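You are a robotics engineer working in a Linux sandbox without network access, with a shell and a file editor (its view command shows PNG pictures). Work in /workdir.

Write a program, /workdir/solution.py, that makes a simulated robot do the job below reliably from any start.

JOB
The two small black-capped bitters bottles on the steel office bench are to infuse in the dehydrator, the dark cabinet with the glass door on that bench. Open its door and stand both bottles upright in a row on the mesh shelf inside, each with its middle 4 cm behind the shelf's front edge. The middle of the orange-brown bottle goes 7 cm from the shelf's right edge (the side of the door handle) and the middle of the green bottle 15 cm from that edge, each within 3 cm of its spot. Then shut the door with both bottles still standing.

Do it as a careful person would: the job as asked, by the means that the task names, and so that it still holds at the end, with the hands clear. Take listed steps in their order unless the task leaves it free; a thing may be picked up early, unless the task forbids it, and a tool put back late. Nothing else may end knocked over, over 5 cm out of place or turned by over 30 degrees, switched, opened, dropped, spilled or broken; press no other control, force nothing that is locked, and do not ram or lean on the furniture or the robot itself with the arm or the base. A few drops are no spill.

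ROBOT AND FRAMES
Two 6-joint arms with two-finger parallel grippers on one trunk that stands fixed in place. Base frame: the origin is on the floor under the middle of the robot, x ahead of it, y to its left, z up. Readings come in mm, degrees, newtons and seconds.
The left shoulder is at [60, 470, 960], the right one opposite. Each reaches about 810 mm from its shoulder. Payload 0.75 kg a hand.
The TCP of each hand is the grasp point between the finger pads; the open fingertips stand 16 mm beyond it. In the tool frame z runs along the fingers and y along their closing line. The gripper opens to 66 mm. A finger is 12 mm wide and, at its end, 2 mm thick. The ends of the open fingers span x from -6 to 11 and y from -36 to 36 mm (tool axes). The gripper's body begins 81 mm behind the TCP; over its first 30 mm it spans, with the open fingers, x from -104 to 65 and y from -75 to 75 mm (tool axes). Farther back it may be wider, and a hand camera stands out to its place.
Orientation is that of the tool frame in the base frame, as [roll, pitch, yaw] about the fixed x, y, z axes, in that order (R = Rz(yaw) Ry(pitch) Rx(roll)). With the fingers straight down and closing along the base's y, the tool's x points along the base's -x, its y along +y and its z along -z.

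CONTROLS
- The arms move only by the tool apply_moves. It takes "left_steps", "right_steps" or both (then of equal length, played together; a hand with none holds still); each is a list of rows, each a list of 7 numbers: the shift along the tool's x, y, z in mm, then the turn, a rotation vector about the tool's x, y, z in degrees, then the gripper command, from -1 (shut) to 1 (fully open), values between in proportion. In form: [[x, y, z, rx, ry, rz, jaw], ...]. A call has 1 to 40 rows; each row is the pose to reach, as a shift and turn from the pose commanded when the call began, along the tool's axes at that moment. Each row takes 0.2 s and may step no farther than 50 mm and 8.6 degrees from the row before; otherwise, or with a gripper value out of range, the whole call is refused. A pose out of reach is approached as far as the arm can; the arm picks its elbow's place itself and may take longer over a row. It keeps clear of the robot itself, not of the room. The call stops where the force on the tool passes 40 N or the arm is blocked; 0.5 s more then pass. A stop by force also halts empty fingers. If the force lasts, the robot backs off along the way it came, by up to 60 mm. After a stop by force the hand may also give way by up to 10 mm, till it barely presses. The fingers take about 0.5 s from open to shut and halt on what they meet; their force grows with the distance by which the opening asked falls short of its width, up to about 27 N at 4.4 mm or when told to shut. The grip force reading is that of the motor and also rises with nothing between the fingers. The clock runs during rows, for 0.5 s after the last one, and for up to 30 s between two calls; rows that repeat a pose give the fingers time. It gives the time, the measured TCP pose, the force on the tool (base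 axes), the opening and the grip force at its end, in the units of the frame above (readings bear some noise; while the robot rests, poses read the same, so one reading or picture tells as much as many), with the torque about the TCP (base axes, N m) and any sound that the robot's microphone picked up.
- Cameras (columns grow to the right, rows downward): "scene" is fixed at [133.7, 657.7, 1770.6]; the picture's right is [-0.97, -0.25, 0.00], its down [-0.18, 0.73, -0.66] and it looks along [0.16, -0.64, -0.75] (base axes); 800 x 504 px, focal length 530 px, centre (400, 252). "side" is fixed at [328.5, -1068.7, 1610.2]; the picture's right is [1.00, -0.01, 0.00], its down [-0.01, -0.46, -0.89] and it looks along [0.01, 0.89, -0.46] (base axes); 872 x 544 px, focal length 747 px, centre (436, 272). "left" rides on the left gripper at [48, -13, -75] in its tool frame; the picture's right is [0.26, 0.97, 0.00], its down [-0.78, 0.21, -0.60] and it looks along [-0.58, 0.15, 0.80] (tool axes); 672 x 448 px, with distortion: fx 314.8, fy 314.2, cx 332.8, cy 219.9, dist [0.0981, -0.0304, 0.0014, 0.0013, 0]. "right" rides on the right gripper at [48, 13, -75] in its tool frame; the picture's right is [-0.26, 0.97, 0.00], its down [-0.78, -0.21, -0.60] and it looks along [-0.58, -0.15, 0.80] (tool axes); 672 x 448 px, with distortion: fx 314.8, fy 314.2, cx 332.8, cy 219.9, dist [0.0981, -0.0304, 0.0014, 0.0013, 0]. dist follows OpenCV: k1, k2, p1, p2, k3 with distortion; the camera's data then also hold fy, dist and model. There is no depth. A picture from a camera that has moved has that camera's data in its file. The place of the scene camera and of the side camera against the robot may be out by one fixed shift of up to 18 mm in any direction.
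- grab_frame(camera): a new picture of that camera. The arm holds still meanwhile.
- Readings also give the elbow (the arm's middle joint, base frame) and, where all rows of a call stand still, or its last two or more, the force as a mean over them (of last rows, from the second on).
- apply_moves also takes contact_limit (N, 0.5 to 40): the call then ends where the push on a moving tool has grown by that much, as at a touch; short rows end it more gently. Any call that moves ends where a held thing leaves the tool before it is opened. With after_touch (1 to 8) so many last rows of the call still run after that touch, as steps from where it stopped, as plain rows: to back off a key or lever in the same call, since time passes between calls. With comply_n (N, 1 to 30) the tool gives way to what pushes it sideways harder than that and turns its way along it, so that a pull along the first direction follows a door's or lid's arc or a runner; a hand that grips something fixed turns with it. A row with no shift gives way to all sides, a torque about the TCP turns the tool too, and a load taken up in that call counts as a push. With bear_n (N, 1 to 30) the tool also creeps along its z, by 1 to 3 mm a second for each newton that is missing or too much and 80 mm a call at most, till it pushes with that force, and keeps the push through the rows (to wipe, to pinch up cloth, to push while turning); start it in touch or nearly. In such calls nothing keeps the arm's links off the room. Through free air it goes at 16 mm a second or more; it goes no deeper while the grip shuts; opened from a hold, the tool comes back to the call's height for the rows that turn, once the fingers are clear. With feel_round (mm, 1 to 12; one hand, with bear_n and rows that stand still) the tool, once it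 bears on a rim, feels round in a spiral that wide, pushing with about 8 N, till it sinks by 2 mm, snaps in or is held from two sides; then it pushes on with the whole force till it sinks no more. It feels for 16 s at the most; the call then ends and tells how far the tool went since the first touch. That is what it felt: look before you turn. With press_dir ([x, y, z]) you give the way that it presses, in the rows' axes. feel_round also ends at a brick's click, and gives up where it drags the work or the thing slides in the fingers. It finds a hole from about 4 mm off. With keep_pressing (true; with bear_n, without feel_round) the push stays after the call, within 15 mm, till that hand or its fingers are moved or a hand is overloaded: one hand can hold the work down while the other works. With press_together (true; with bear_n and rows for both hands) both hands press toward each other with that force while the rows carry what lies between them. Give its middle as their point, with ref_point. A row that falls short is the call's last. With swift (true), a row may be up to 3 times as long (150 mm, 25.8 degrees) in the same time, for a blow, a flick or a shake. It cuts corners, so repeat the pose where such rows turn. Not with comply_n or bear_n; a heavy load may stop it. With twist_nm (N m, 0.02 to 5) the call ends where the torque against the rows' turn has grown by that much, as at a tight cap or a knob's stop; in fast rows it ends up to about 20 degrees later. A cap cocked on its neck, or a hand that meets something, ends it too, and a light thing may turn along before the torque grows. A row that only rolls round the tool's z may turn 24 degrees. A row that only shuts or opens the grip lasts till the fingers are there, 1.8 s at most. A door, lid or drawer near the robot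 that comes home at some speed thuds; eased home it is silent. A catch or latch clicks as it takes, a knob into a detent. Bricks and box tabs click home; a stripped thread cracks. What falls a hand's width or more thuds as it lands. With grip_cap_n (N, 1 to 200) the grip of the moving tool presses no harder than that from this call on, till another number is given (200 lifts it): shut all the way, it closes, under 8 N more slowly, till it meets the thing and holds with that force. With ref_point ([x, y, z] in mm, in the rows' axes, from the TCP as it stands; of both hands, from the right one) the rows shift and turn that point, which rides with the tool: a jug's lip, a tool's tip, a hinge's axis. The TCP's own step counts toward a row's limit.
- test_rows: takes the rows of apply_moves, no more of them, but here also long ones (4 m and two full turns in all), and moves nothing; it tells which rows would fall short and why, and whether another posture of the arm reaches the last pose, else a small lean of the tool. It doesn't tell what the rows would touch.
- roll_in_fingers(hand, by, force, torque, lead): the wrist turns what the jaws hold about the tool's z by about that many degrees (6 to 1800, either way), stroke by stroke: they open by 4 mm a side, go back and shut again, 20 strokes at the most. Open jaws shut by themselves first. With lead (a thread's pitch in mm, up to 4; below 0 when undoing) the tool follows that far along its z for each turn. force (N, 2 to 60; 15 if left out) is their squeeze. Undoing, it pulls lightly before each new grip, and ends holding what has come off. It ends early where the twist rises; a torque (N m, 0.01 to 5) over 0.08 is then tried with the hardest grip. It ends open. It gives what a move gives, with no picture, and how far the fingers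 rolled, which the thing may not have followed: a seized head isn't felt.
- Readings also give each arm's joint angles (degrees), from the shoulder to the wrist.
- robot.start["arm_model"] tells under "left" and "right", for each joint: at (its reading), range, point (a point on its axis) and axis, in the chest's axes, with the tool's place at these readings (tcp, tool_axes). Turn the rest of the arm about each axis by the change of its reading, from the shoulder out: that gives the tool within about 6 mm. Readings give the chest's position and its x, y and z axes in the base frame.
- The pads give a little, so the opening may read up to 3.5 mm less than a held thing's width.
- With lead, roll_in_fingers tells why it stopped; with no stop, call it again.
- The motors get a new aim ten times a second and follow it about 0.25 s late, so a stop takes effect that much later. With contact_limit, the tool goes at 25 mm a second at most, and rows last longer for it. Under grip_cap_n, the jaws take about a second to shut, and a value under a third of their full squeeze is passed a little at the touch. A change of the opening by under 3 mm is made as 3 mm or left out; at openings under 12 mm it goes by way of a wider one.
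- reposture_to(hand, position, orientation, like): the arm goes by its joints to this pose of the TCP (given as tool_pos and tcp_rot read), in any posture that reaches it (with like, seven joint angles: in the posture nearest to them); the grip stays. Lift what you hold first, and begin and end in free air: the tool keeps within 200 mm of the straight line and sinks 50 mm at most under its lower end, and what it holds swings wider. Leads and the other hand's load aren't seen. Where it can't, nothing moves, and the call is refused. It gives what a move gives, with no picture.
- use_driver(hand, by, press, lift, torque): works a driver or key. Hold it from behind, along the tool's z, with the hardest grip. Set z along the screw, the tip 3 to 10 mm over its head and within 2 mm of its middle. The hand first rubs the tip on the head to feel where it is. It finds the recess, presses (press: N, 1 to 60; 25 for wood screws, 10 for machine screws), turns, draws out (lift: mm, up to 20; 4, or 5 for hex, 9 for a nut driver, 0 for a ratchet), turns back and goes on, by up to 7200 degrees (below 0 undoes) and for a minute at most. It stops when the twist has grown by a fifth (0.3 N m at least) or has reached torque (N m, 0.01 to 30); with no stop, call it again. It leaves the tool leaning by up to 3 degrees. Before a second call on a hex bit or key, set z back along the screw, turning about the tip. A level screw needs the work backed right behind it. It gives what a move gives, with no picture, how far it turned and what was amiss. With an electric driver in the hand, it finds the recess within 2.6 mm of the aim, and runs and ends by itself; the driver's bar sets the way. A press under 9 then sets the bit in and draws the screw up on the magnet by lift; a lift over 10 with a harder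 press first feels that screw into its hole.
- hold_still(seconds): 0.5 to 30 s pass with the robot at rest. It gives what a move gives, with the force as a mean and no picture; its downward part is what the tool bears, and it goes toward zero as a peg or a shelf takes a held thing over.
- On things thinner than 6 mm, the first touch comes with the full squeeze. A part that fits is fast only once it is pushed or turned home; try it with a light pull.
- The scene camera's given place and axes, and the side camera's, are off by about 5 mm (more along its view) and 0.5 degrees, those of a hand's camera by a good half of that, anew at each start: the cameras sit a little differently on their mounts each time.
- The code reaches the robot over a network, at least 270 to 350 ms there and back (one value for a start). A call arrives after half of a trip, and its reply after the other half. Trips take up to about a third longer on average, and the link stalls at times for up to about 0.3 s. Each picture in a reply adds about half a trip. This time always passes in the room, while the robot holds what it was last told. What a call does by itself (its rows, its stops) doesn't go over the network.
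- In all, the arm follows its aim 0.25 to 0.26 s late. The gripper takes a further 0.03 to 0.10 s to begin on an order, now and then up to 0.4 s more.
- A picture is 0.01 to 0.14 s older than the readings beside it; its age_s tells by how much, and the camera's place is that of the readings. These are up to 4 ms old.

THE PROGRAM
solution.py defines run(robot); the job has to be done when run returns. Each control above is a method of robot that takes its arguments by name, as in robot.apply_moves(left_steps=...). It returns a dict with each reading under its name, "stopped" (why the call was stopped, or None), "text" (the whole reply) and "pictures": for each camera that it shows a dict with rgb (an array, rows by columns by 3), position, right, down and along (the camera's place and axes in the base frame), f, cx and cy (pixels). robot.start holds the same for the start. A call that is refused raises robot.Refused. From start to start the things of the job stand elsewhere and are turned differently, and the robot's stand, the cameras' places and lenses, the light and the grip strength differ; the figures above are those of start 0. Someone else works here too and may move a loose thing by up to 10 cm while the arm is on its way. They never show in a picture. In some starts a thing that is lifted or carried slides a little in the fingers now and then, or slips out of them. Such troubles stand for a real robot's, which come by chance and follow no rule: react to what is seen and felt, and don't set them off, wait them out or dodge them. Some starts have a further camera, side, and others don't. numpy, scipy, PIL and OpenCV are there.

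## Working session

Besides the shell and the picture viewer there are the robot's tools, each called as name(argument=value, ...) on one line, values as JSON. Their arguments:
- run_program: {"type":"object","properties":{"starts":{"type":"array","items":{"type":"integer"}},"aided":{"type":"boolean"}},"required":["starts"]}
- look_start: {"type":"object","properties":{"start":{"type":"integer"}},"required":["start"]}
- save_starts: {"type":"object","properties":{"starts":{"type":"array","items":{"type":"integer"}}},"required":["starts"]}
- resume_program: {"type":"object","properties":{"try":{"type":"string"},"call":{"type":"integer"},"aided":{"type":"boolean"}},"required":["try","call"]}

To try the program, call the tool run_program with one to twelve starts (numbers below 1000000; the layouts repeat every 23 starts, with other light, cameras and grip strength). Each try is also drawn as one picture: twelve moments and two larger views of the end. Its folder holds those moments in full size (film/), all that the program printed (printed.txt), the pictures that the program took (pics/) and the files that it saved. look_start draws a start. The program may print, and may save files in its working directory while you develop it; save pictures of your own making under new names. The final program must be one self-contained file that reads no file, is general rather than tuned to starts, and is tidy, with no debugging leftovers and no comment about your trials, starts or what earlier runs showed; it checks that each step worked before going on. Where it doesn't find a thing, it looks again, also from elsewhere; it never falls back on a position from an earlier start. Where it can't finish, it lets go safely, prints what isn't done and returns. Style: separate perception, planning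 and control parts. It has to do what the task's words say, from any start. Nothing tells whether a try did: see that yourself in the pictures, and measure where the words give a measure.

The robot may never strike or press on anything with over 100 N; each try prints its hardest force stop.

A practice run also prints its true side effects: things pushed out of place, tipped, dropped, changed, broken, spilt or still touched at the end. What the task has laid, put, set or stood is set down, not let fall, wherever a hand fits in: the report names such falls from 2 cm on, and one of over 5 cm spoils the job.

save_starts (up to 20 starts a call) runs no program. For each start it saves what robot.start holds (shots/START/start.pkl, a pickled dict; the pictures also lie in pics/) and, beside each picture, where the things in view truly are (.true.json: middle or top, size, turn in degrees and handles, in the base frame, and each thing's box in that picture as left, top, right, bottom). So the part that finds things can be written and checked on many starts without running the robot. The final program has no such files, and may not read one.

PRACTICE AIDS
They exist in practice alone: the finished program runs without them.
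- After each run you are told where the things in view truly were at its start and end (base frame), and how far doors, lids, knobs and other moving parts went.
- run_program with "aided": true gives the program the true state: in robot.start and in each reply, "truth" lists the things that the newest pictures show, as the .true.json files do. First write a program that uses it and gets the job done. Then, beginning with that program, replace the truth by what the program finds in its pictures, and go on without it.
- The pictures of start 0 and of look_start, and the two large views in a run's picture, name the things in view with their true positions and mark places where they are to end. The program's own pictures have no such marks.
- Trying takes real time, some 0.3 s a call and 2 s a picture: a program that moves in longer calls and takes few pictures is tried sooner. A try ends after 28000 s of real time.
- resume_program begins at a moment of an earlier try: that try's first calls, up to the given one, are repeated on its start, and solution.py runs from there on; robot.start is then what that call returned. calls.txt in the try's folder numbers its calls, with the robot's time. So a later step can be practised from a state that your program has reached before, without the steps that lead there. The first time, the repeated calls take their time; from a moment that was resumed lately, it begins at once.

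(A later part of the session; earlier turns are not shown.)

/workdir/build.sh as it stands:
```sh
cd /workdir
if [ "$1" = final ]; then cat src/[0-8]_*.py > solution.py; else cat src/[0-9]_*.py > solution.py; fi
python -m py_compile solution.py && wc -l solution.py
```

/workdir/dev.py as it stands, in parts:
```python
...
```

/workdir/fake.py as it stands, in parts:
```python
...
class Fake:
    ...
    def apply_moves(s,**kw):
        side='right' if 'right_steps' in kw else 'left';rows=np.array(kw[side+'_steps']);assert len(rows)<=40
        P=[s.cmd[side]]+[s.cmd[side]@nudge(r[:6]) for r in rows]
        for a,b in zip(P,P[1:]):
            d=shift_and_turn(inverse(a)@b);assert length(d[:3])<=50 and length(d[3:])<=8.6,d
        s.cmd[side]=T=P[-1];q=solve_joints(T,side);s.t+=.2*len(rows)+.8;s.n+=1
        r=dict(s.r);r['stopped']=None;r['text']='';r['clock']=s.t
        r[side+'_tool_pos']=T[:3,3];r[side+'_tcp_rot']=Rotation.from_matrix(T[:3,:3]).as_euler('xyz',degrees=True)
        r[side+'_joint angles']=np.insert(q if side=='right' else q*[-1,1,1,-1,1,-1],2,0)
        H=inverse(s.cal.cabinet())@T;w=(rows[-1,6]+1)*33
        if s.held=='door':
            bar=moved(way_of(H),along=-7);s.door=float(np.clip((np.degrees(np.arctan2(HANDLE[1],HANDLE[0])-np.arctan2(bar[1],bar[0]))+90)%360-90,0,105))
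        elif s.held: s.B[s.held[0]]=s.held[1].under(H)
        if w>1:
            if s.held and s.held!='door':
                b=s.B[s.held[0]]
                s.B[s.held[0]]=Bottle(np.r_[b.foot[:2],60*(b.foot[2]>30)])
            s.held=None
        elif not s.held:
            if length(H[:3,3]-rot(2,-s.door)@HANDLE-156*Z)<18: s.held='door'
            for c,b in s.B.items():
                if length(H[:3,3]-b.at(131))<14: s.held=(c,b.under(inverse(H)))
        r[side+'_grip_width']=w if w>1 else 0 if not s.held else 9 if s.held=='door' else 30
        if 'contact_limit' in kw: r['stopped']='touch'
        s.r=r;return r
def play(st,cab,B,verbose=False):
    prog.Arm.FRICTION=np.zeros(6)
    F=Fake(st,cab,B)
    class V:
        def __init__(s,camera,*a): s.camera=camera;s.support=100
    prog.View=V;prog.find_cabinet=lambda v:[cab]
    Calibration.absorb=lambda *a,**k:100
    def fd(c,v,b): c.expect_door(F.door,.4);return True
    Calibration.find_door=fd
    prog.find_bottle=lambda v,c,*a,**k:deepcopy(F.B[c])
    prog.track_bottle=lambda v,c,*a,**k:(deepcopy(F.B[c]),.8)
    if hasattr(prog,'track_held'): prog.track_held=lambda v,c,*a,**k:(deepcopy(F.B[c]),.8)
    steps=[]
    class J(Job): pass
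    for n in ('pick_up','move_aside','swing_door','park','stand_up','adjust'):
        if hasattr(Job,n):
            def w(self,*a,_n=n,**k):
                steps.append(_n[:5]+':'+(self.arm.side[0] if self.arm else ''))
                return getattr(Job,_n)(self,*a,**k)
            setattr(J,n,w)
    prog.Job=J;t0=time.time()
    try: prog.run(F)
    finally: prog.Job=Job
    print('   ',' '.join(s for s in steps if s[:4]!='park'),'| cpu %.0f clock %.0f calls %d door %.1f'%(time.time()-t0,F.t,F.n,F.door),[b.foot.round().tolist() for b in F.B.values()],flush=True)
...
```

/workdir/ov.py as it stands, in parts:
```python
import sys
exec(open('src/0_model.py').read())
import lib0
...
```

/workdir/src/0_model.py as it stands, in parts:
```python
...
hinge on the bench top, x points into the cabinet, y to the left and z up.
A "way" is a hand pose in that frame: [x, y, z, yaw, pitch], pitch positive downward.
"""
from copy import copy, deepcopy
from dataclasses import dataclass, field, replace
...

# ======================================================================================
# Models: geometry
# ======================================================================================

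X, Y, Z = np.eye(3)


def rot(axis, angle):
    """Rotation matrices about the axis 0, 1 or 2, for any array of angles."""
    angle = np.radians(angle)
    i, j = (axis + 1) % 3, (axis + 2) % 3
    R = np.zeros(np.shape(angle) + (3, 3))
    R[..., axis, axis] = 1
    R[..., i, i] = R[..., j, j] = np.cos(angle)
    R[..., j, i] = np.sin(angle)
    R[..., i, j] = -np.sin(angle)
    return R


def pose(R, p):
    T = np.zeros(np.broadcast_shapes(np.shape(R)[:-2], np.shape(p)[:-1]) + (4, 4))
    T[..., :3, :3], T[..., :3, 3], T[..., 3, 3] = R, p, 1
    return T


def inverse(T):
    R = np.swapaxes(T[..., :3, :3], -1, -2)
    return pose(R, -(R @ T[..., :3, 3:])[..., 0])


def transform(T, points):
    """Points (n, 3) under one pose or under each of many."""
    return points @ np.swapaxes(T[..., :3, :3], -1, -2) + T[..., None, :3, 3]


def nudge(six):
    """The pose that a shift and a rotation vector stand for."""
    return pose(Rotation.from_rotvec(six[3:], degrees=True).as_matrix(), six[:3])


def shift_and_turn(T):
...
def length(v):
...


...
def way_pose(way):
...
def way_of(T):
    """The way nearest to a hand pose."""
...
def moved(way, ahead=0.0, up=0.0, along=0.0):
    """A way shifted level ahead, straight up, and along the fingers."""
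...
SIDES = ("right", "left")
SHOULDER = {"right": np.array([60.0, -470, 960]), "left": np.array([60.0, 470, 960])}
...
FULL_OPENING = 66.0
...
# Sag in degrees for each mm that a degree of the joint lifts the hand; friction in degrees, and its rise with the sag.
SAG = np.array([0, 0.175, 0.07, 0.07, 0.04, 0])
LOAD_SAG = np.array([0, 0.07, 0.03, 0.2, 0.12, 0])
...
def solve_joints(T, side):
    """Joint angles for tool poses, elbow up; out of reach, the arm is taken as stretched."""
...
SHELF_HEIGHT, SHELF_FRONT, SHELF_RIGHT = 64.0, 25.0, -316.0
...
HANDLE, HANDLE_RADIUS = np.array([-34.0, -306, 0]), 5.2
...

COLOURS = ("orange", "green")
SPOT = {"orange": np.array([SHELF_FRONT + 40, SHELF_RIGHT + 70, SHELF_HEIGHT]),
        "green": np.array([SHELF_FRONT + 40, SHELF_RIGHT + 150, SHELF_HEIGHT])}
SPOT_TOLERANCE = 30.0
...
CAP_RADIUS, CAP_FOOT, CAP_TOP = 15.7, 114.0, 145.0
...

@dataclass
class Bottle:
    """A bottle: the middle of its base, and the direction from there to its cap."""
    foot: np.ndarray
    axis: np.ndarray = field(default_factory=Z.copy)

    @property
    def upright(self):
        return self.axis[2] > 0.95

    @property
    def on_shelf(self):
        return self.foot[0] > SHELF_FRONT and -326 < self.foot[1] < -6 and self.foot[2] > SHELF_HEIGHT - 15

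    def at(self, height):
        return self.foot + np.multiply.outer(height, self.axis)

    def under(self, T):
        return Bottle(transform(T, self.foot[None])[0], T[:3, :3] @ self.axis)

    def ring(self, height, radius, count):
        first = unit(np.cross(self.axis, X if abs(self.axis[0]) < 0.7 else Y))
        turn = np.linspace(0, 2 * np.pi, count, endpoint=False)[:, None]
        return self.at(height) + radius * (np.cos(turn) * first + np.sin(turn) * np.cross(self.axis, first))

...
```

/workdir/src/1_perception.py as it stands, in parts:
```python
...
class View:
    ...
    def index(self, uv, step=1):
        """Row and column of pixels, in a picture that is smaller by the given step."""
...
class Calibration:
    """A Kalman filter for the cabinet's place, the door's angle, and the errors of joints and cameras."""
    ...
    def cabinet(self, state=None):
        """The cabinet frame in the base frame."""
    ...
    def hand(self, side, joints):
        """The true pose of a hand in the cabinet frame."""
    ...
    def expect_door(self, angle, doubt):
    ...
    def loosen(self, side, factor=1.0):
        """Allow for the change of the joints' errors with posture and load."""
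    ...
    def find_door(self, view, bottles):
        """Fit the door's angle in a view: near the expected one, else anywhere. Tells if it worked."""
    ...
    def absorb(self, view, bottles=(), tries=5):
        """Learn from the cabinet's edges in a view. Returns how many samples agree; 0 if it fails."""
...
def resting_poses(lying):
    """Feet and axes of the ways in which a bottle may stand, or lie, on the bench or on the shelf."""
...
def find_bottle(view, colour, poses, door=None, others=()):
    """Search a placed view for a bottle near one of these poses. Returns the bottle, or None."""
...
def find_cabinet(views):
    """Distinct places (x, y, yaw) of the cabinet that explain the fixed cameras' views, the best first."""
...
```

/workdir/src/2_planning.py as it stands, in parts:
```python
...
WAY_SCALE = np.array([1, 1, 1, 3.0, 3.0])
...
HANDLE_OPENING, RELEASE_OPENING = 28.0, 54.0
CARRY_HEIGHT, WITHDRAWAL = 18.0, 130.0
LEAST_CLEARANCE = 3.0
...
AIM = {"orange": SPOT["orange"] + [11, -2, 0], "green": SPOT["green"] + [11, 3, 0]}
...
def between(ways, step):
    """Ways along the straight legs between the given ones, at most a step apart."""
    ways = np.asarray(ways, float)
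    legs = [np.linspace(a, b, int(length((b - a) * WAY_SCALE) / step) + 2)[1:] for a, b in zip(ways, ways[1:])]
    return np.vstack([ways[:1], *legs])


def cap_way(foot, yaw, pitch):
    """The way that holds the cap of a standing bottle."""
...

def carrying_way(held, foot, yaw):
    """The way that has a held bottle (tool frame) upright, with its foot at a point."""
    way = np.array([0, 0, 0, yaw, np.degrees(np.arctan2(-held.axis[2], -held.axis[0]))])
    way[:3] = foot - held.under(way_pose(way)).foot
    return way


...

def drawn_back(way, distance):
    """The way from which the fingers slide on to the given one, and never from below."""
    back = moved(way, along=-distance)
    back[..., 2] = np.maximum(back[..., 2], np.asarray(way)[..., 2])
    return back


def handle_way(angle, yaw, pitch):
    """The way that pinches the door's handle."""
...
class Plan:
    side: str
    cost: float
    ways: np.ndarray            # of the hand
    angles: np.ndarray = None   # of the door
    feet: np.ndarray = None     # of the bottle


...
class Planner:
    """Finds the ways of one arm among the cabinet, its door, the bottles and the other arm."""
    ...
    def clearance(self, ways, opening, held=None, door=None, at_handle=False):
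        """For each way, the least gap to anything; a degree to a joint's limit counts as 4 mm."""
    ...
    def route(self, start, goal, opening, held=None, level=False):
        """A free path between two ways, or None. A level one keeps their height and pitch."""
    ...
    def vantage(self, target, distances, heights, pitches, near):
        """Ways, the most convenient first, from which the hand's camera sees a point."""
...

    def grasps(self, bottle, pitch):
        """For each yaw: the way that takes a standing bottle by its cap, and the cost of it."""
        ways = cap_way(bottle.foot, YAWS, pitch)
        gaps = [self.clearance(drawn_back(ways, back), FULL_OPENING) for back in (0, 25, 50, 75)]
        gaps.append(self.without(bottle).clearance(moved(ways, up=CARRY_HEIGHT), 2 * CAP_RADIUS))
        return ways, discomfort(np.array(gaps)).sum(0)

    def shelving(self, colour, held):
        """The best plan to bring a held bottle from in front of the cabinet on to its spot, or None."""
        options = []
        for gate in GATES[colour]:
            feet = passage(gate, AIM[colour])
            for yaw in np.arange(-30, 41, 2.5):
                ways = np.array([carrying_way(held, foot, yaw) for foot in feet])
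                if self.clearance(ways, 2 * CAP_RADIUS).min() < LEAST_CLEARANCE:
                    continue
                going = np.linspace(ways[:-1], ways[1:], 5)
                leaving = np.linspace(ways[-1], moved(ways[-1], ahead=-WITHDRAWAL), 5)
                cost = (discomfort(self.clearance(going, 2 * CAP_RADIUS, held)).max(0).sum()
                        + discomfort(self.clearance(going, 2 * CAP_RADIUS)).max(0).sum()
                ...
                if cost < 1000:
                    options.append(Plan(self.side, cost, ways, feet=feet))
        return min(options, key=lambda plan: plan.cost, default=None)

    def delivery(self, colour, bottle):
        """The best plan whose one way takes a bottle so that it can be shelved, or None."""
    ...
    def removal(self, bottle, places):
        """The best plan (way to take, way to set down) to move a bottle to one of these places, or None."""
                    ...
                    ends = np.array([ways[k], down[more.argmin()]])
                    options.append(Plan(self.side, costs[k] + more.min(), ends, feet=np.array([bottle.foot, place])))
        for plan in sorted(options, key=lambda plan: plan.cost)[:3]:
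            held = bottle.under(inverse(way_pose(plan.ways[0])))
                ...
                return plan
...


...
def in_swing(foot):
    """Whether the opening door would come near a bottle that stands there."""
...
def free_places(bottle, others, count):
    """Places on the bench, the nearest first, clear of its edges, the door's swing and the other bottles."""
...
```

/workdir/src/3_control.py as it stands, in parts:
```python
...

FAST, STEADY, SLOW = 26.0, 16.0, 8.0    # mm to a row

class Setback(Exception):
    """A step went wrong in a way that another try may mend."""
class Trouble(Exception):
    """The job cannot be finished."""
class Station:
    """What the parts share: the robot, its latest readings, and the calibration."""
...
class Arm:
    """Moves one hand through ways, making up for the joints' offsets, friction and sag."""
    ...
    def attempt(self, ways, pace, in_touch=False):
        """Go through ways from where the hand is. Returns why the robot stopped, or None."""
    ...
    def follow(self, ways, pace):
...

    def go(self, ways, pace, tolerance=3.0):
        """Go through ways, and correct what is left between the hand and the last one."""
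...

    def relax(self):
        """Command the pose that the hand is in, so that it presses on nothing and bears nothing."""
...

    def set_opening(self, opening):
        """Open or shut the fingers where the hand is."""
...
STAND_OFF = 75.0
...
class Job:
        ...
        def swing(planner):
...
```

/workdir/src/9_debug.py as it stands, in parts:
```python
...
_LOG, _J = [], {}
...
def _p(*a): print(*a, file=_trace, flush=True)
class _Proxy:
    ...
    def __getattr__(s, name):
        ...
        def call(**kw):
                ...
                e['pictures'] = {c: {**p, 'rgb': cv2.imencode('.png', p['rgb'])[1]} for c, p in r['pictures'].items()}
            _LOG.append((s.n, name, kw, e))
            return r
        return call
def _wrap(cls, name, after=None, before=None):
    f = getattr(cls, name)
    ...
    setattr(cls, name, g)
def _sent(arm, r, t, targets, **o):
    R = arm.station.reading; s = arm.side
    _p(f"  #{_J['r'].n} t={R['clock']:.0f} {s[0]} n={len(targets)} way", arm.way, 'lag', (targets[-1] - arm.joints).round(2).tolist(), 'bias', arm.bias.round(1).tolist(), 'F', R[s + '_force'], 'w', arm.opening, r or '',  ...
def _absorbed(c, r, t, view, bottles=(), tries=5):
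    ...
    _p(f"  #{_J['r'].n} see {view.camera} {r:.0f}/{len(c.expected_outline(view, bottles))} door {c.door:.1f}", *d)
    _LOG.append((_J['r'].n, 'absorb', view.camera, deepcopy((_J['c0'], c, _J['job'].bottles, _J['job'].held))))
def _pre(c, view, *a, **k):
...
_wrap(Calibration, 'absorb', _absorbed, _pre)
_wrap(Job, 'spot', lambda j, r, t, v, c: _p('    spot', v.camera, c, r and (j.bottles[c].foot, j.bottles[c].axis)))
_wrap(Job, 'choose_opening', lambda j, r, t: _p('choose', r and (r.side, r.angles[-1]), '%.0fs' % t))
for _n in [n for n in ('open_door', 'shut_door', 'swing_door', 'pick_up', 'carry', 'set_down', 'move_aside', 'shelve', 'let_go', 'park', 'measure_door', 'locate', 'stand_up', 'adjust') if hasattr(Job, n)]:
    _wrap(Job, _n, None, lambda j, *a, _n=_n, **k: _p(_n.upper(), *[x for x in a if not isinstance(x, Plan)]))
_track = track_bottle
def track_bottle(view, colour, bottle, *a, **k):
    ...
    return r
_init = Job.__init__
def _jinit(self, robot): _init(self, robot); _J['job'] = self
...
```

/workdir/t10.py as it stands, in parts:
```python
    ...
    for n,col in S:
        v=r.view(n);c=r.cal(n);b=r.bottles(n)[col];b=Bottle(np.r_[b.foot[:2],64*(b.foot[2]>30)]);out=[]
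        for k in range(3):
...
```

```bash
cd /workdir && python - <<'EOF'
src=open('src/3_control.py').read()
head=src[:src.index("# ======================================================================================\n# Control: the job")]
job='''# ======================================================================================
# Control: the job
# ======================================================================================

FRONT = np.array([0.0, -200, 170])
FRONT_VIEWS = (np.array([-270.0, -190, 270, 0, 40]), np.array([-200.0, -290, 250, 25, 35]))
SEARCH_POINTS = np.array([[-90.0, -390, 100], [-20, -200, 100], [-120, -250, 50], [60, -410, 100]])
REST = np.array([220.0, 0, 210])    # from the shoulder, fingers down
SHUT_ANGLE = 1.2


def other_side(side):
    return SIDES[1 - SIDES.index(side)]


@dataclass
class Load:
    """The bottle in the fingers (tool frame), and the stops that it has come by."""
    colour: str
    bottle: Bottle
    trail: list


class Job:
    def __init__(self, robot):
        self.station = Station(robot)
        self.arms = {side: Arm(self.station, side) for side in SIDES}
        self.arm = None             # the one at work
        self.surveyed = set()       # the sides whose camera has seen the cabinet
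        self.bottles = {}           # those at rest, in the cabinet frame
        self.load = None
        self.open_angle = None

    @property
    def calibration(self):
        return self.station.calibration

    def do(self):
        self.persist(self.find_dehydrator, 3)
        self.persist(self.open_door, 5)
        self.persist(self.shelve_bottles, 10)
        self.persist(self.shut_door, 4)

    def persist(self, step, tries):
        for _ in range(tries):
            try:
                return step()
            except Setback as setback:
                print(f"Setback: {setback}.")
                self.let_go()
        raise Trouble("there were too many setbacks")

    def undone(self):
        parts = [f"the {colour} bottle is not on its spot" for colour in COLOURS if not self.in_place(colour)]
        if self.calibration and self.calibration.door > SHUT_ANGLE:
            parts.append("the door is not shut")
        return parts

    # ---- looking ----

    def obstacles(self, but=None):
        bottles = [bottle for colour, bottle in self.bottles.items() if colour != but]
        if self.load:
            bottles.append(self.load.bottle.under(self.arm.pose))
        return bottles

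    def look(self, camera):
        """A placed view. Those of the hands improve the calibration."""
        view = self.station.view(camera)
        if camera in SIDES:
            self.calibration.loosen(camera)
            if self.calibration.absorb(view, self.obstacles()):
                self.surveyed.add(camera)
        else:
            deepcopy(self.calibration).absorb(view, self.obstacles())
        return view

    def fixed_views(self):
        return map(self.look, self.station.fixed_cameras)

    def spot(self, view, colour, lying=False):
        """Search a view for a bottle, and note where it is. Tells if it was found."""
        bottle = find_bottle(view, colour, resting_poses(lying), self.calibration.door, self.obstacles(colour))
        if bottle:
            self.bottles[colour] = bottle
        return bool(bottle)

    def review(self, colours, views, lying=False):
        """Search views, no more of them than needed, for bottles. Returns the colours that are not found."""
        missing = list(colours)
        for view in views if missing else ():
            missing = [colour for colour in missing if not self.spot(view, colour, lying)]
            if not missing:
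                break
        return missing

    def locate(self, colours):
        """Find bottles afresh, with the hand's camera from several sides if the fixed ones do not show them."""
        missing = self.review(colours, self.fixed_views())
        last_seen = [self.bottles[colour].at(100) for colour in missing if colour in self.bottles]
        for count, target in enumerate([*last_seen, *SEARCH_POINTS]):
            if missing and self.go_to_vantage(target, self.arm.way):
                views = [self.look(self.arm.side)]
                missing = self.review(missing, views)
                views += self.fixed_views() if missing else ()
                missing = self.review(missing, views[1:])
                if count >= len(last_seen):
                    missing = self.review(missing, views, lying=True)
        if missing:
            raise Setback(f"the {missing[0]} bottle is nowhere to be seen")

    def sight(self, colour):
        """Check with the hand's camera that a bottle stands where it is thought to, and refine its place."""
        view, bottle = self.look(self.arm.side), self.bottles[colour]
        seen = track_standing(view, colour, bottle, self.calibration.door, self.obstacles(colour))
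        if not seen or length(seen.foot - bottle.foot) > 16:
            self.review([colour], [view, *self.fixed_views()])
            raise Setback(f"the {colour} bottle is not where it was")
        self.bottles[colour] = seen
        return seen

    def measure_door(self):
        """The door's angle, from the hand's camera in front of the cabinet or else from a fixed one."""
        for near in FRONT_VIEWS:
            cameras = [self.arm.side] * self.go_to_vantage(FRONT, near) + self.station.fixed_cameras
            for camera in cameras:
                view = self.station.view(camera)
                self.calibration.loosen(self.arm.side)
                if self.calibration.find_door(view, self.obstacles()):
                    if camera in SIDES:
                        self.calibration.absorb(view, self.obstacles())
                    return self.calibration.door
        raise Setback("the door's angle could not be seen")

    # ---- getting about ----

    def planner(self, side=None):
        """A planner for an arm, with the other one where it is, or at rest if it would have to make room."""
        side = side or self.arm.side
        other = self.arms[other_side(side)]
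        joints = other.joints if self.arm and side == self.arm.side else self.rest_joints(other.side)
        balls = self.calibration.arm(other.side, joints, FULL_OPENING)
        return Planner(self.calibration, side, self.calibration.door, list(self.bottles.values()), balls)

    def best_plan(self, make):
        """The plan of the working arm, or that of the other one if the working arm has none."""
        return make(self.planner()) or make(self.planner(other_side(self.arm.side)))

    @staticmethod
    def rest_joints(side):
        return solve_joints(pose(rot(1, 180), SHOULDER[side] + REST), side)

    def travel(self, goal):
        """Take the empty hand to a way. Tells whether there was a route."""
        path = self.planner().route(self.arm.way, goal, self.arm.opening)
        if path:
            self.arm.follow(path[1:], FAST)
        return bool(path)

    def approach(self, way, opening):
        self.arm.set_opening(opening)
        if not self.travel(way):
            raise Setback("there is no free route")
        self.arm.correct(way)

    def go_to_vantage(self, target, near):
        ways = self.planner().vantage(target, (210, 270, 330), (250, 290), (35, 45), near)
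        return any(self.travel(way) for way in ways[:3])

    def park(self, side):
        working, self.arm = self.arm, self.arms[side]
        rest = way_of(self.calibration.hand(side, self.rest_joints(side)))
        if length(self.arm.way[:3] - rest[:3]) > 60:
            self.travel(rest)
        self.arm = working

    def engage(self, side):
        """Make an arm the working one. Tells whether its camera has seen the cabinet."""
        if self.arm is not self.arms[side]:
            self.park(other_side(side))
            self.arm = self.arms[side]
        if side not in self.surveyed:
            for near in FRONT_VIEWS:
                if self.go_to_vantage(FRONT, near):
                    self.look(side)
        return side in self.surveyed

    def let_go(self):
        """Put back what the hand holds, open it, and draw it back."""
        arm = self.arm
        if arm is None:
            return
        if self.load:
            self.put_back()
        elif arm.shut:
            arm.relax()
            arm.set_opening(RELEASE_OPENING if arm.opening > CAP_RADIUS else HANDLE_OPENING)
        back = drawn_back(arm.way, 50)
        now, then = self.planner().clearance([arm.way, back], arm.opening)
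        if then > min(now, 10):
            arm.attempt([back], SLOW)

    # ---- the cabinet and its door ----

    def find_dehydrator(self):
        views = [self.station.view(camera) for camera in self.station.fixed_cameras]
        for place in find_cabinet(views)[:3]:
            self.station.calibration, self.arm, self.surveyed, self.bottles = Calibration(*place), None, set(), {}
            self.review(COLOURS, self.fixed_views())
            plan = choose_opening({side: self.planner(side) for side in SIDES}, self.bottles)
            if plan and self.engage(plan.side):
                self.open_angle = plan.angles[-1]
                return
        for side in SIDES:
            self.park(side)
        raise Setback("the dehydrator was not found within reach")

    def swing_door(self, angle, press=0.0):
        """Take the handle and swing the door to an angle, and then further by press. Returns the angle seen."""
        plan = self.best_plan(lambda planner: planner.swing(angle))
        if not plan:
            raise Setback("no arm can swing the door")
        self.engage(plan.side)
        arm = self.arm
        self.approach(moved(plan.ways[0], along=-60), HANDLE_OPENING)
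        self.look(arm.side)
        ways = handle_way(np.r_[self.calibration.door, plan.angles[1:-1], plan.angles[-1] - press], *plan.ways[:, 3:].T)
        arm.go([moved(ways[0], along=-40)], SLOW)
        arm.go([ways[0]], SLOW)
        self.review([colour for colour in COLOURS if not self.bottles[colour].on_shelf], self.fixed_views())
        if any(in_swing(bottle.foot) for bottle in self.bottles.values()):
            raise Setback("a bottle stands in the door's way")

        arm.set_opening(0)
        if not 3.5 < arm.opening < 15:
            raise Setback("the fingers missed the handle")
        stopped = arm.attempt(ways[1:-1], STEADY, in_touch=True) or arm.attempt(ways[-1:], CREEP, in_touch=True)
        self.calibration.expect_door(door_angle(arm.way), 2)
        if stopped:
            print(f"The door's swing was stopped: {stopped}.")
        arm.relax()
        arm.set_opening(HANDLE_OPENING)
        arm.follow([moved(arm.way, along=-60)], SLOW)
        return self.measure_door()

    def open_door(self):
        self.locate(COLOURS)
        for colour in COLOURS:
            if in_swing(self.bottles[colour].foot):
                self.move_aside(colour)
        if self.swing_door(self.open_angle) < self.open_angle - 12:
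            raise Setback("the door is not open far enough")

    def shut_door(self):
        if self.measure_door() > SHUT_ANGLE and self.swing_door(0, press=0.7) > SHUT_ANGLE:
            raise Setback("the door is still ajar")

    # ---- a bottle in the hand ----

    def pick_up(self, colour, plan):
        self.engage(plan.side)
        arm, way = self.arm, plan.ways[0]
        self.approach(drawn_back(way, STAND_OFF), FULL_OPENING)
        for distance in (35, 0):
            way = cap_way(self.sight(colour).foot, *way[3:])
            arm.go([drawn_back(way, distance)], SLOW)
        arm.set_opening(0)
        if not arm.holds_cap:
            raise Setback(f"the fingers missed the {colour} bottle's cap")
        bottle = self.bottles.pop(colour)
        self.load = Load(colour, bottle.under(inverse(arm.pose)), [])
        self.check_hold()
        arm.loaded = True
        self.bring(np.r_[self.load.bottle.under(arm.pose).foot[:2], bottle.floor + CARRY_HEIGHT, way[3]], SLOW)

    def check_hold(self):
        """Make sure that the bottle is still firmly in the fingers, and see how it hangs there."""
        arm, load = self.arm, self.load
        if not arm.holds_cap:
            raise Setback(f"the {load.colour} bottle has left the fingers")
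        view = self.look(arm.side)
        seen = track_held(view, load.colour, load.bottle.under(arm.pose))
        if seen:
            load.bottle = seen.under(inverse(arm.pose))
        return bool(seen)

    def bring(self, stop, pace):
        """Take the held bottle straight to a stop, and check the hold there."""
        self.arm.go([carrying_way(self.load.bottle, stop)], pace)
        self.load.trail.append(stop)
        self.check_hold()
        if not firmly_held(self.load.bottle):
            raise Setback(f"the {self.load.colour} bottle has slid in the fingers")
        self.arm.correct(carrying_way(self.load.bottle, stop))

    def carry(self, stop):
        held = self.load.bottle
        path = self.planner().carry(self.arm.way, carrying_way(held, stop), held)
        if not path:
            raise Setback("there is no free route for the bottle")
        for way in between(path, 150)[1:]:
            self.bring(stop_of(held, way), STEADY)

    def set_down(self):
        """Lower the held bottle until what is under it bears it, and open the fingers."""
        arm, held = self.arm, self.load.bottle
        stop, floor = stop_of(held, arm.way), held.under(arm.pose).floor
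        arm.attempt([carrying_way(held, [*stop[:2], floor + 10, stop[3]])], SLOW)
        for depth in (12, 20, 28):
            way = carrying_way(held, [*stop[:2], floor - depth, stop[3]])
            if arm.attempt([way], CREEP, in_touch=True) or arm.way[2] - way[2] > 7:
                break
        self.release()

    def release(self):
        arm, load = self.arm, self.load
        bottle = load.bottle.under(arm.pose)
        self.bottles[load.colour], self.load = Bottle(np.r_[bottle.foot[:2], bottle.floor]), None
        arm.relax()
        arm.set_opening(RELEASE_OPENING)

    def put_back(self):
        """Take the held bottle back the way it came, and set it down where it stood."""
        arm, load = self.arm, self.load
        for stop in load.trail[::-1]:
            for _ in range(3):
                if arm.holds_cap:
                    self.check_hold()
                    if not arm.attempt([carrying_way(load.bottle, stop)], SLOW):
                        break
        if arm.holds_cap:
            self.set_down()
        else:
            self.release()

    # ---- moving the bottles ----

    def in_place(self, colour):
        bottle = self.bottles.get(colour)
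        return bool(bottle) and bottle.upright and length(bottle.foot - SPOT[colour]) < SPOT_TOLERANCE - 6

    def move(self, colour, places):
        """Move a bottle to one of some places at its own level. Tells whether there was a plan for that."""
        plan = self.best_plan(lambda planner: planner.removal(self.bottles[colour], places))
        if plan:
            self.pick_up(colour, plan)
            self.carry(plan.stops[0])
            self.set_down()
            self.arm.follow([drawn_back(self.arm.way, STAND_OFF)], SLOW)
            self.sight(colour)
        return bool(plan)

    def move_aside(self, colour):
        if not self.move(colour, free_places(self.bottles[colour], self.obstacles(colour), 4)):
            raise Setback(f"the {colour} bottle cannot be moved aside")

    def shelve(self, colour, plan):
        self.pick_up(colour, plan)
        plan = self.planner().shelving(colour, self.load.bottle)
        if not plan:
            raise Setback("there is no way into the cabinet")
        self.carry(plan.stops[0])
        for stop in between(plan.stops[1:-1], 45):
            way = carrying_way(self.load.bottle, stop)
            if self.planner().clearance(way, self.arm.opening, self.load.bottle) < LEAST_CLEARANCE:
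                raise Setback("there is no room for the bottle as it hangs now")
            self.bring(stop, SLOW)
        self.set_down()
        self.arm.follow([drawn_back(self.arm.way, WITHDRAWAL)], SLOW)
        self.sight(colour)

    def shelve_next(self, waiting):
        """Make one step toward having these bottles on their spots."""
        for colour in waiting:
            if self.bottles[colour].on_shelf and self.move(colour, [AIM[colour]]):
                return
        for colour in waiting:
            plan = self.best_plan(lambda planner: planner.delivery(colour, self.bottles[colour]))
            if plan:
                return self.shelve(colour, plan)
        self.move_aside(waiting[0])

    def shelve_bottles(self):
        for _ in range(6):
            self.locate(COLOURS)
            waiting = [colour for colour in COLOURS if not self.in_place(colour)]
            if not waiting:
                return
            self.shelve_next(waiting)
        raise Setback("the bottles are not in place")


def run(robot):
    job = Job(robot)
    try:
        job.do()
        print("Done: both bottles stand on their spots and the door is shut.")
    except (Trouble, robot.Refused) as trouble:
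        print(f"Not done: {', '.join(job.undone()) or 'the last check is missing'}, because {trouble}.")
        job.let_go()
'''
head=head.replace("FAST, STEADY, SLOW = 26.0, 16.0, 8.0    # mm to a row","FAST, STEADY, SLOW, CREEP = 26.0, 16.0, 8.0, 4.0    # mm to a row")
old=head[head.index("    def go(self, ways, pace, tolerance=3.0):"):head.index("    def relax(self):")]
new='''    def correct(self, way):
        """Make up for what is left between the hand and a way that it was sent to."""
        for _ in range(4):
            if length(self.way[:3] - way[:3]) < 3:
                return
            self.follow([way], SLOW)
        if length(self.way[:3] - way[:3]) > 15:
            raise Setback(f"the {self.side} hand does not get where it should")

    def go(self, ways, pace):
        self.follow(ways, pace)
        self.correct(ways[-1])

'''
head=head.replace(old,new)
head=head.replace('''    @property
    def pose(self):
        return self.station.calibration.hand''','''    @property
    def shut(self):
        return self.jaw < -0.9

    @property
    def holds_cap(self):
        return self.shut and abs(self.opening - 2 * CAP_RADIUS) < 7

    @property
    def pose(self):
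        return self.station.calibration.hand''')
open('src/3_control.py','w').write(head+job)

p=open('src/2_planning.py').read()
p=p.replace('''    ways = np.asarray(ways, float)
    legs = [np.linspace(a, b, int(length((b - a) * WAY_SCALE) / step) + 2)[1:] for a, b in zip(ways, ways[1:])]
''','''    ways = np.asarray(ways, float)
    counts = length(np.diff(ways, axis=0) * WAY_SCALE[:ways.shape[1]]) // step + 2
    legs = [np.linspace(a, b, int(count))[1:] for a, b, count in zip(ways, ways[1:], counts)]
''').replace('"""Ways along the straight legs between the given ones, at most a step apart."""','"""Ways, or stops, along the straight legs between the given ones, at most a step apart."""')
old=p[p.index("def carrying_way"):p.index("def drawn_back")]
new='''def carrying_way(held, stop):
    """The way that has a held bottle (tool frame) upright at a stop."""
    way = np.array([0, 0, 0, stop[3], np.degrees(np.arctan2(-held.axis[2], -held.axis[0]))])
    way[:3] = stop[:3] - held.under(way_pose(way)).foot
    return way


def stop_of(held, way):
    return np.r_[held.under(way_pose(way)).foot, way[3]]


def firmly_held(held):
    """Whether the finger pads are well on the cap of a bottle (tool frame)."""
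    height = -held.foot @ held.axis
    return height < CAP_TOP - 3 and length(held.at(height)) < 11


def passage(gate, aim, yaw):
    """Stops on the way in: low before a gate, raised, on the threshold, inside, over the aim, and on it."""
    y, z = gate
    feet = [[-62, y, CARRY_HEIGHT], [-62, y, z], [-36, y, z], [aim[0], y, z], [*aim[:2], z], aim]
    return np.c_[feet, np.full(len(feet), yaw)]


'''
p=p.replace(old,new)
p=p.replace('''@dataclass
class Plan:''','''def door_angle(way):
    """The angle of the door whose handle is pinched from a way."""
    bar = moved(way, along=-7)
    turned = np.degrees(np.arctan2(HANDLE[1], HANDLE[0]) - np.arctan2(bar[1], bar[0]))
    return np.clip((turned + 90) % 360 - 90, 0, 105)


@dataclass
class Plan:''')
p=p.replace("    feet: np.ndarray = None     # of the bottle","    stops: np.ndarray = None    # of the bottle")
p=p.replace('''            feet = passage(gate, AIM[colour])
            for yaw in np.arange(-30, 41, 2.5):
                ways = np.array([carrying_way(held, foot, yaw) for foot in feet])
''','''            for yaw in np.arange(-30, 41, 2.5):
                stops = passage(gate, AIM[colour], yaw)
                ways = np.array([carrying_way(held, stop) for stop in stops])
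''').replace("Plan(self.side, cost, ways, feet=feet)","Plan(self.side, cost, ways, stops=stops)")
p=p.replace("leaving = np.linspace(ways[-1], moved(ways[-1], ahead=-WITHDRAWAL), 5)","leaving = np.linspace(ways[-1], drawn_back(ways[-1], WITHDRAWAL), 5)")
p=p.replace('''                    options.append(Plan(self.side, costs[k] + more.min(), ends, feet=np.array([bottle.foot, place])))
''','''                    stop = np.r_[place + CARRY_HEIGHT * Z, ends[1, 3]]
                    options.append(Plan(self.side, costs[k] + more.min(), ends, stops=stop[None]))
''')
p=p.replace('''    def grasps(self, bottle, pitch):''','''    def swing(self, angle):
        """The plan that swings the door shut, or open to about an angle; None if there is none."""
        plans = self.swings(max(self.door, 0), angle)
        return plans[-1] if plans and abs(plans[-1].angles[-1] - angle) < (11 if angle else 1) else None

    def grasps(self, bottle, pitch):''')
p=p.replace("CARRY_HEIGHT, WITHDRAWAL = 18.0, 130.0","CARRY_HEIGHT, STAND_OFF, WITHDRAWAL = 18.0, 75.0, 130.0")
p=p.replace("for back in (0, 25, 50, 75)]","for back in np.linspace(0, STAND_OFF, 4)]")
p+='''

def choose_opening(planners, bottles):
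    """The plan to open the door, with either arm, after which both bottles can be shelved with the most ease."""
    bottles = dict(bottles)
    for colour, bottle in bottles.items():
        if in_swing(bottle.foot):
            places = free_places(bottle, [other for other in bottles.values() if other is not bottle], 1)
            bottles[colour] = Bottle(places[0]) if places else bottle

    def shelving_cost(side, angle):
        cost = 0.0
        for colour in COLOURS:
            bottle = bottles.get(colour, Bottle(np.array([-100.0, -400, 0])))
            plan = replace(planners[side], door=angle, bottles=[bottle]).delivery(colour, bottle)
            cost += plan.cost if plan else 100
        return cost

    options = []
    for side in SIDES:
        swings = replace(planners[side], bottles=list(bottles.values())).swings(0, 102)
        swings = [plan for plan in swings if plan.angles[-1] > 55]
        options += swings[3:-1:3] + swings[-1:]
    angles = {plan.angles[-1] for plan in options}
    costs = {(side, angle): shelving_cost(side, angle) for side in SIDES for angle in angles}

    def merit(plan):
        return 0.15 * plan.cost + min(costs[side, plan.angles[-1]] + 2 * (side != plan.side) for side in SIDES)

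    return min(options, key=merit, default=None)
'''
open('src/2_planning.py','w').write(p)

m=open('src/0_model.py').read()
m=m.replace('COLOURS = ("orange", "green")','COLOURS = ("green", "orange")    # in the order in which they are best shelved')
m=m.replace('''    def at(self, height):''','''    @property
    def floor(self):
        """The height of what it stands on, or is held over."""
        return SHELF_HEIGHT if self.on_shelf else 0.0

    def at(self, height):''')
m=m.replace('''A "way" is a hand pose in that frame: [x, y, z, yaw, pitch], pitch positive downward.
''','''A "way" is a hand pose in that frame: [x, y, z, yaw, pitch], pitch positive downward.
A "stop" is a place of a carried bottle: [x, y, z of its foot, yaw of the hand].
''')
m=m.replace("SAG = np.array([0, 0.175,","SAG = np.array([0, 0.19,")
open('src/0_model.py','w').write(m)

d=open('src/9_debug.py').read()
d=d.replace("def _sent(arm, r, t, targets, **o):","def _sent(arm, r, t, targets):").replace(" 'bias', arm.bias.round(1).tolist(),","")
d=d.replace("_J['job'].bottles, _J['job'].held))))","_J['job'].bottles, _J['job'].load and (_J['job'].load.colour, _J['job'].load.bottle)))))")
d=d.replace("lambda j, r, t, v, c: _p('    spot', v.camera, c, r and","lambda j, r, t, v, c, *a: _p('    spot', v.camera, c, *a, r and")
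d=d.replace("_wrap(Job, 'choose_opening', lambda j, r, t: _p('choose', r and (r.side, r.angles[-1]), '%.0fs' % t))\n","_wrap(Job, 'find_dehydrator', lambda j, r, t: _p('choose', j.arm.side, j.open_angle, '%.0fs' % t))\n")
d=d.replace("'stand_up', 'adjust')","'stand_up', 'bring', 'put_back', 'release', 'move')")
old=d[d.index("_track = track_bottle"):d.index("_init = Job.__init__")]
new='''_track, _ts, _th = track_bottle, track_standing, track_held
def track_bottle(*a, **k):
    r = _track(*a, **k); _J.setdefault('shares', []).append(round(r[1], 2)); return r
def track_standing(view, colour, bottle, *a):
    _J['shares'] = []; r = _ts(view, colour, bottle, *a)
    _p('    standing', colour, r and (r.foot, 'by', r.foot - bottle.foot), np.array(_J['shares']).tolist()); return r
def track_held(view, colour, bottle):
    _J['shares'] = []; r = _th(view, colour, bottle); h = r and r.under(inverse(_J['job'].arm.pose))
    _p('    held', colour, r and (r.foot, (r.axis * 57.3)[:2], 'by', r.at(130) - bottle.at(130), 'tool', h.at(130)), np.array(_J['shares'])[2::3].tolist()); return r
'''
d=d.replace(old,new)
d=d.replace("            _LOG.append((s.n, name, kw, e))\n","""            _LOG.append((s.n, name, kw, e))
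            if r.get('truth') and _J['job'].calibration: _truth(s.n, r['truth'])
""")
d=d.replace("def _wrap(cls","""def _truth(n, truth):
    for t in truth:
        if 'bottle' in t['name'] and 'bitters' in t['name']:
            c = np.array(t['centre'], float); k = t['name'][:6]
            if length(c - _J.get(k, 0 * c)) > 1.5: _p(f'  #{n} TRUE', k, transform(inverse(_J['job'].calibration.cabinet()), c[None])[0] - 72.5 * Z, 'tilt', t.get('tilt')); _J[k] = c
def _wrap(cls""",1)
open('src/9_debug.py','w').write(d)

f=open('fake.py').read()
f=f.replace("    prog.Arm.FRICTION=np.zeros(6)\n","    prog.joint_lag=lambda q,s,l:(0*q,0*q)\n")
f=f.replace("    Calibration.absorb=lambda *a,**k:100\n","    Calibration.absorb=lambda *a,**k:100\n    prog.white_balance=lambda r:1\n")
f=f.replace("prog.track_bottle=lambda v,c,*a,**k:(deepcopy(F.B[c]),.8)","prog.track_standing=lambda v,c,*a,**k:deepcopy(F.B[c])")
f=f.replace("    if hasattr(prog,'track_held'): prog.track_held=lambda v,c,*a,**k:(deepcopy(F.B[c]),.8)","    prog.track_held=lambda v,c,*a,**k:deepcopy(F.B[c])")
f=f.replace("60*(b.foot[2]>30)","64*(b.foot[2]>30)")
f=f.replace("        s.cmd[side]=T=P[-1];","        s.cmd[side]=T=P[-1]\n        if s.held and s.held!='door':\n            b=s.held[1].under(inverse(s.cal.cabinet())@T);fl=64*(b.foot[0]>25 and b.foot[1]>-326);T=T.copy();T[2,3]+=max(0,fl-b.foot[2])\n        ")
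f=f.replace("('pick_up','move_aside','swing_door','park','stand_up','adjust')","('pick_up','move_aside','swing_door','park','stand_up')")
f=f.replace("steps.append(_n[:5]+':'+(self.arm.side[0] if self.arm else ''))\n                return getattr(Job,_n)(self,*a,**k)","i=len(steps);steps.append(_n[:5]+':'+(str(a[0])[:2]))\n                try: return getattr(Job,_n)(self,*a,**k)\n                finally: steps[i]+=':'+(self.arm.side[0] if self.arm else '')")
open('fake.py','w').write(f)
EOF
export OMP_NUM_THREADS=1 OPENBLAS_NUM_THREADS=1
python -c "import dev"; (python fake.py 0 1 2 3 4 5 6 7 8 9 10 > v/f1.txt 2>&1 &) ; sleep 3; python fake.py 11 12 13 14 15 16 17 18 19 20 21 22 > v/f2.txt 2>&1; cat v/f1.txt v/f2.txt
```

```text
== 0 Done: both bottles stand on their spots and the door is shut.
    swing:72:r pick_:or:r pick_:gr:r swing:0:r | cpu 45 clock 154 calls 65 door 0.0 [[76.0, -163.0, 64.0], [76.0, -248.0, 64.0]]
== 1 Done: both bottles stand on their spots and the door is shut.
    move_:gr:r pick_:gr:r move_:or:r pick_:or:r swing:72:r pick_:or:r pick_:gr:r swing:0:r | cpu 56 clock 210 calls 88 door 0.0 [[76.0, -163.0, 64.0], [76.0, -248.0, 64.0]]
== 2 Done: both bottles stand on their spots and the door is shut.
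    swing:72:r pick_:or:r pick_:gr:r swing:0:r | cpu 54 clock 153 calls 64 door 0.0 [[76.0, -163.0, 64.0], [76.0, -248.0, 64.0]]
== 3 Done: both bottles stand on their spots and the door is shut.
    swing:72:r pick_:gr:r pick_:or:r swing:0:r | cpu 18 clock 156 calls 64 door 0.0 [[76.0, -163.0, 64.0], [76.0, -248.0, 64.0]]
== 4 Done: both bottles stand on their spots and the door is shut.
    swing:72:r pick_:or:r pick_:gr:r swing:0:r | cpu 56 clock 156 calls 65 door 0.0 [[76.0, -163.0, 64.0], [76.0, -248.0, 64.0]]
== 5 Done: both bottles stand on their spots and the door is shut.
    swing:72:r pick_:or:r pick_:gr:r swing:0:r | cpu 49 clock 155 calls 64 door 0.0 [[76.0, -163.0, 64.0], [76.0, -248.0, 64.0]]
== 6 Setback: the dehydrator was not found within reach.
Setback: the dehydrator was not found within reach.
Setback: the dehydrator was not found within reach.
Not done: the green bottle is not on its spot, the orange bottle is not on its spot, because there were too many setbacks.
     | cpu 8 clock 3 calls 1 door 0.0 [[-32.0, -364.0, 0.0], [-161.0, -339.0, 0.0]]
== 7 Done: both bottles stand on their spots and the door is shut.
    swing:72:r pick_:or:r pick_:gr:r swing:0:r | cpu 54 clock 153 calls 64 door 0.0 [[76.0, -163.0, 64.0], [76.0, -248.0, 64.0]]
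== 8 Done: both bottles stand on their spots and the door is shut.
    swing:72:r pick_:or:r pick_:gr:r swing:0:r | cpu 54 clock 152 calls 63 door 0.0 [[76.0, -163.0, 64.0], [76.0, -248.0, 64.0]]
== 9 Done: both bottles stand on their spots and the door is shut.
    swing:72:r pick_:or:r pick_:gr:r swing:0:r | cpu 46 clock 160 calls 66 door 0.0 [[76.0, -163.0, 64.0], [76.0, -248.0, 64.0]]
== 10 Done: both bottles stand on their spots and the door is shut.
    move_:gr:r pick_:gr:r swing:72:r pick_:or:r pick_:gr:r swing:0:r | cpu 48 clock 187 calls 77 door 0.0 [[76.0, -163.0, 64.0], [76.0, -248.0, 64.0]]
== 11 Done: both bottles stand on their spots and the door is shut.
    move_:gr:r pick_:gr:r swing:72:r pick_:or:r pick_:gr:r swing:0:r | cpu 55 clock 184 calls 75 door 0.0 [[76.0, -163.0, 64.0], [76.0, -248.0, 64.0]]
== 12 Done: both bottles stand on their spots and the door is shut.
    swing:72:r pick_:or:r pick_:gr:r swing:0:r | cpu 53 clock 155 calls 65 door 0.0 [[76.0, -163.0, 64.0], [76.0, -248.0, 64.0]]
== 13 Done: both bottles stand on their spots and the door is shut.
    move_:gr:r pick_:gr:r swing:10:l pick_:or:l pick_:gr:l swing:0:l | cpu 17 clock 228 calls 84 door 0.0 [[76.0, -163.0, 64.0], [76.0, -248.0, 64.0]]
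== 14 Done: both bottles stand on their spots and the door is shut.
    move_:gr:r pick_:gr:r move_:or:r pick_:or:r swing:72:r pick_:or:r pick_:gr:r swing:0:r | cpu 51 clock 210 calls 87 door 0.0 [[76.0, -163.0, 64.0], [76.0, -248.0, 64.0]]
== 15 Done: both bottles stand on their spots and the door is shut.
    move_:or:r pick_:or:r swing:72:r pick_:or:r pick_:gr:r swing:0:r | cpu 49 clock 179 calls 77 door 0.0 [[76.0, -163.0, 64.0], [76.0, -248.0, 64.0]]
== 16 Done: both bottles stand on their spots and the door is shut.
    swing:72:r pick_:or:r pick_:gr:r swing:0:r | cpu 50 clock 155 calls 64 door 0.0 [[76.0, -163.0, 64.0], [76.0, -248.0, 64.0]]
== 17 Done: both bottles stand on their spots and the door is shut.
    swing:72:r pick_:or:r pick_:gr:r swing:0:r | cpu 49 clock 160 calls 66 door 0.0 [[76.0, -163.0, 64.0], [76.0, -248.0, 64.0]]
== 18 Done: both bottles stand on their spots and the door is shut.
    swing:72:r pick_:gr:r pick_:or:r swing:0:r | cpu 29 clock 159 calls 66 door 0.0 [[76.0, -163.0, 64.0], [76.0, -248.0, 64.0]]
== 19 Done: both bottles stand on their spots and the door is shut.
    move_:or:r pick_:or:r swing:72:r pick_:or:r pick_:gr:r swing:0:r | cpu 53 clock 177 calls 76 door 0.0 [[76.0, -163.0, 64.0], [76.0, -248.0, 64.0]]
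== 20 Done: both bottles stand on their spots and the door is shut.
    swing:72:r pick_:or:r pick_:gr:r swing:0:r | cpu 45 clock 153 calls 63 door 0.0 [[76.0, -163.0, 64.0], [76.0, -248.0, 64.0]]
== 21 Done: both bottles stand on their spots and the door is shut.
    swing:72:r pick_:or:r pick_:gr:r swing:0:r | cpu 52 clock 155 calls 65 door 0.0 [[76.0, -163.0, 64.0], [76.0, -248.0, 64.0]]
== 22 Done: both bottles stand on their spots and the door is shut.
    swing:72:r pick_:or:r pick_:gr:r swing:0:r | cpu 51 clock 152 calls 63 door 0.0 [[76.0, -163.0, 64.0], [76.0, -248.0, 64.0]]
```

```bash
cd /workdir && sh build.sh
```

```text
1980 solution.py
```

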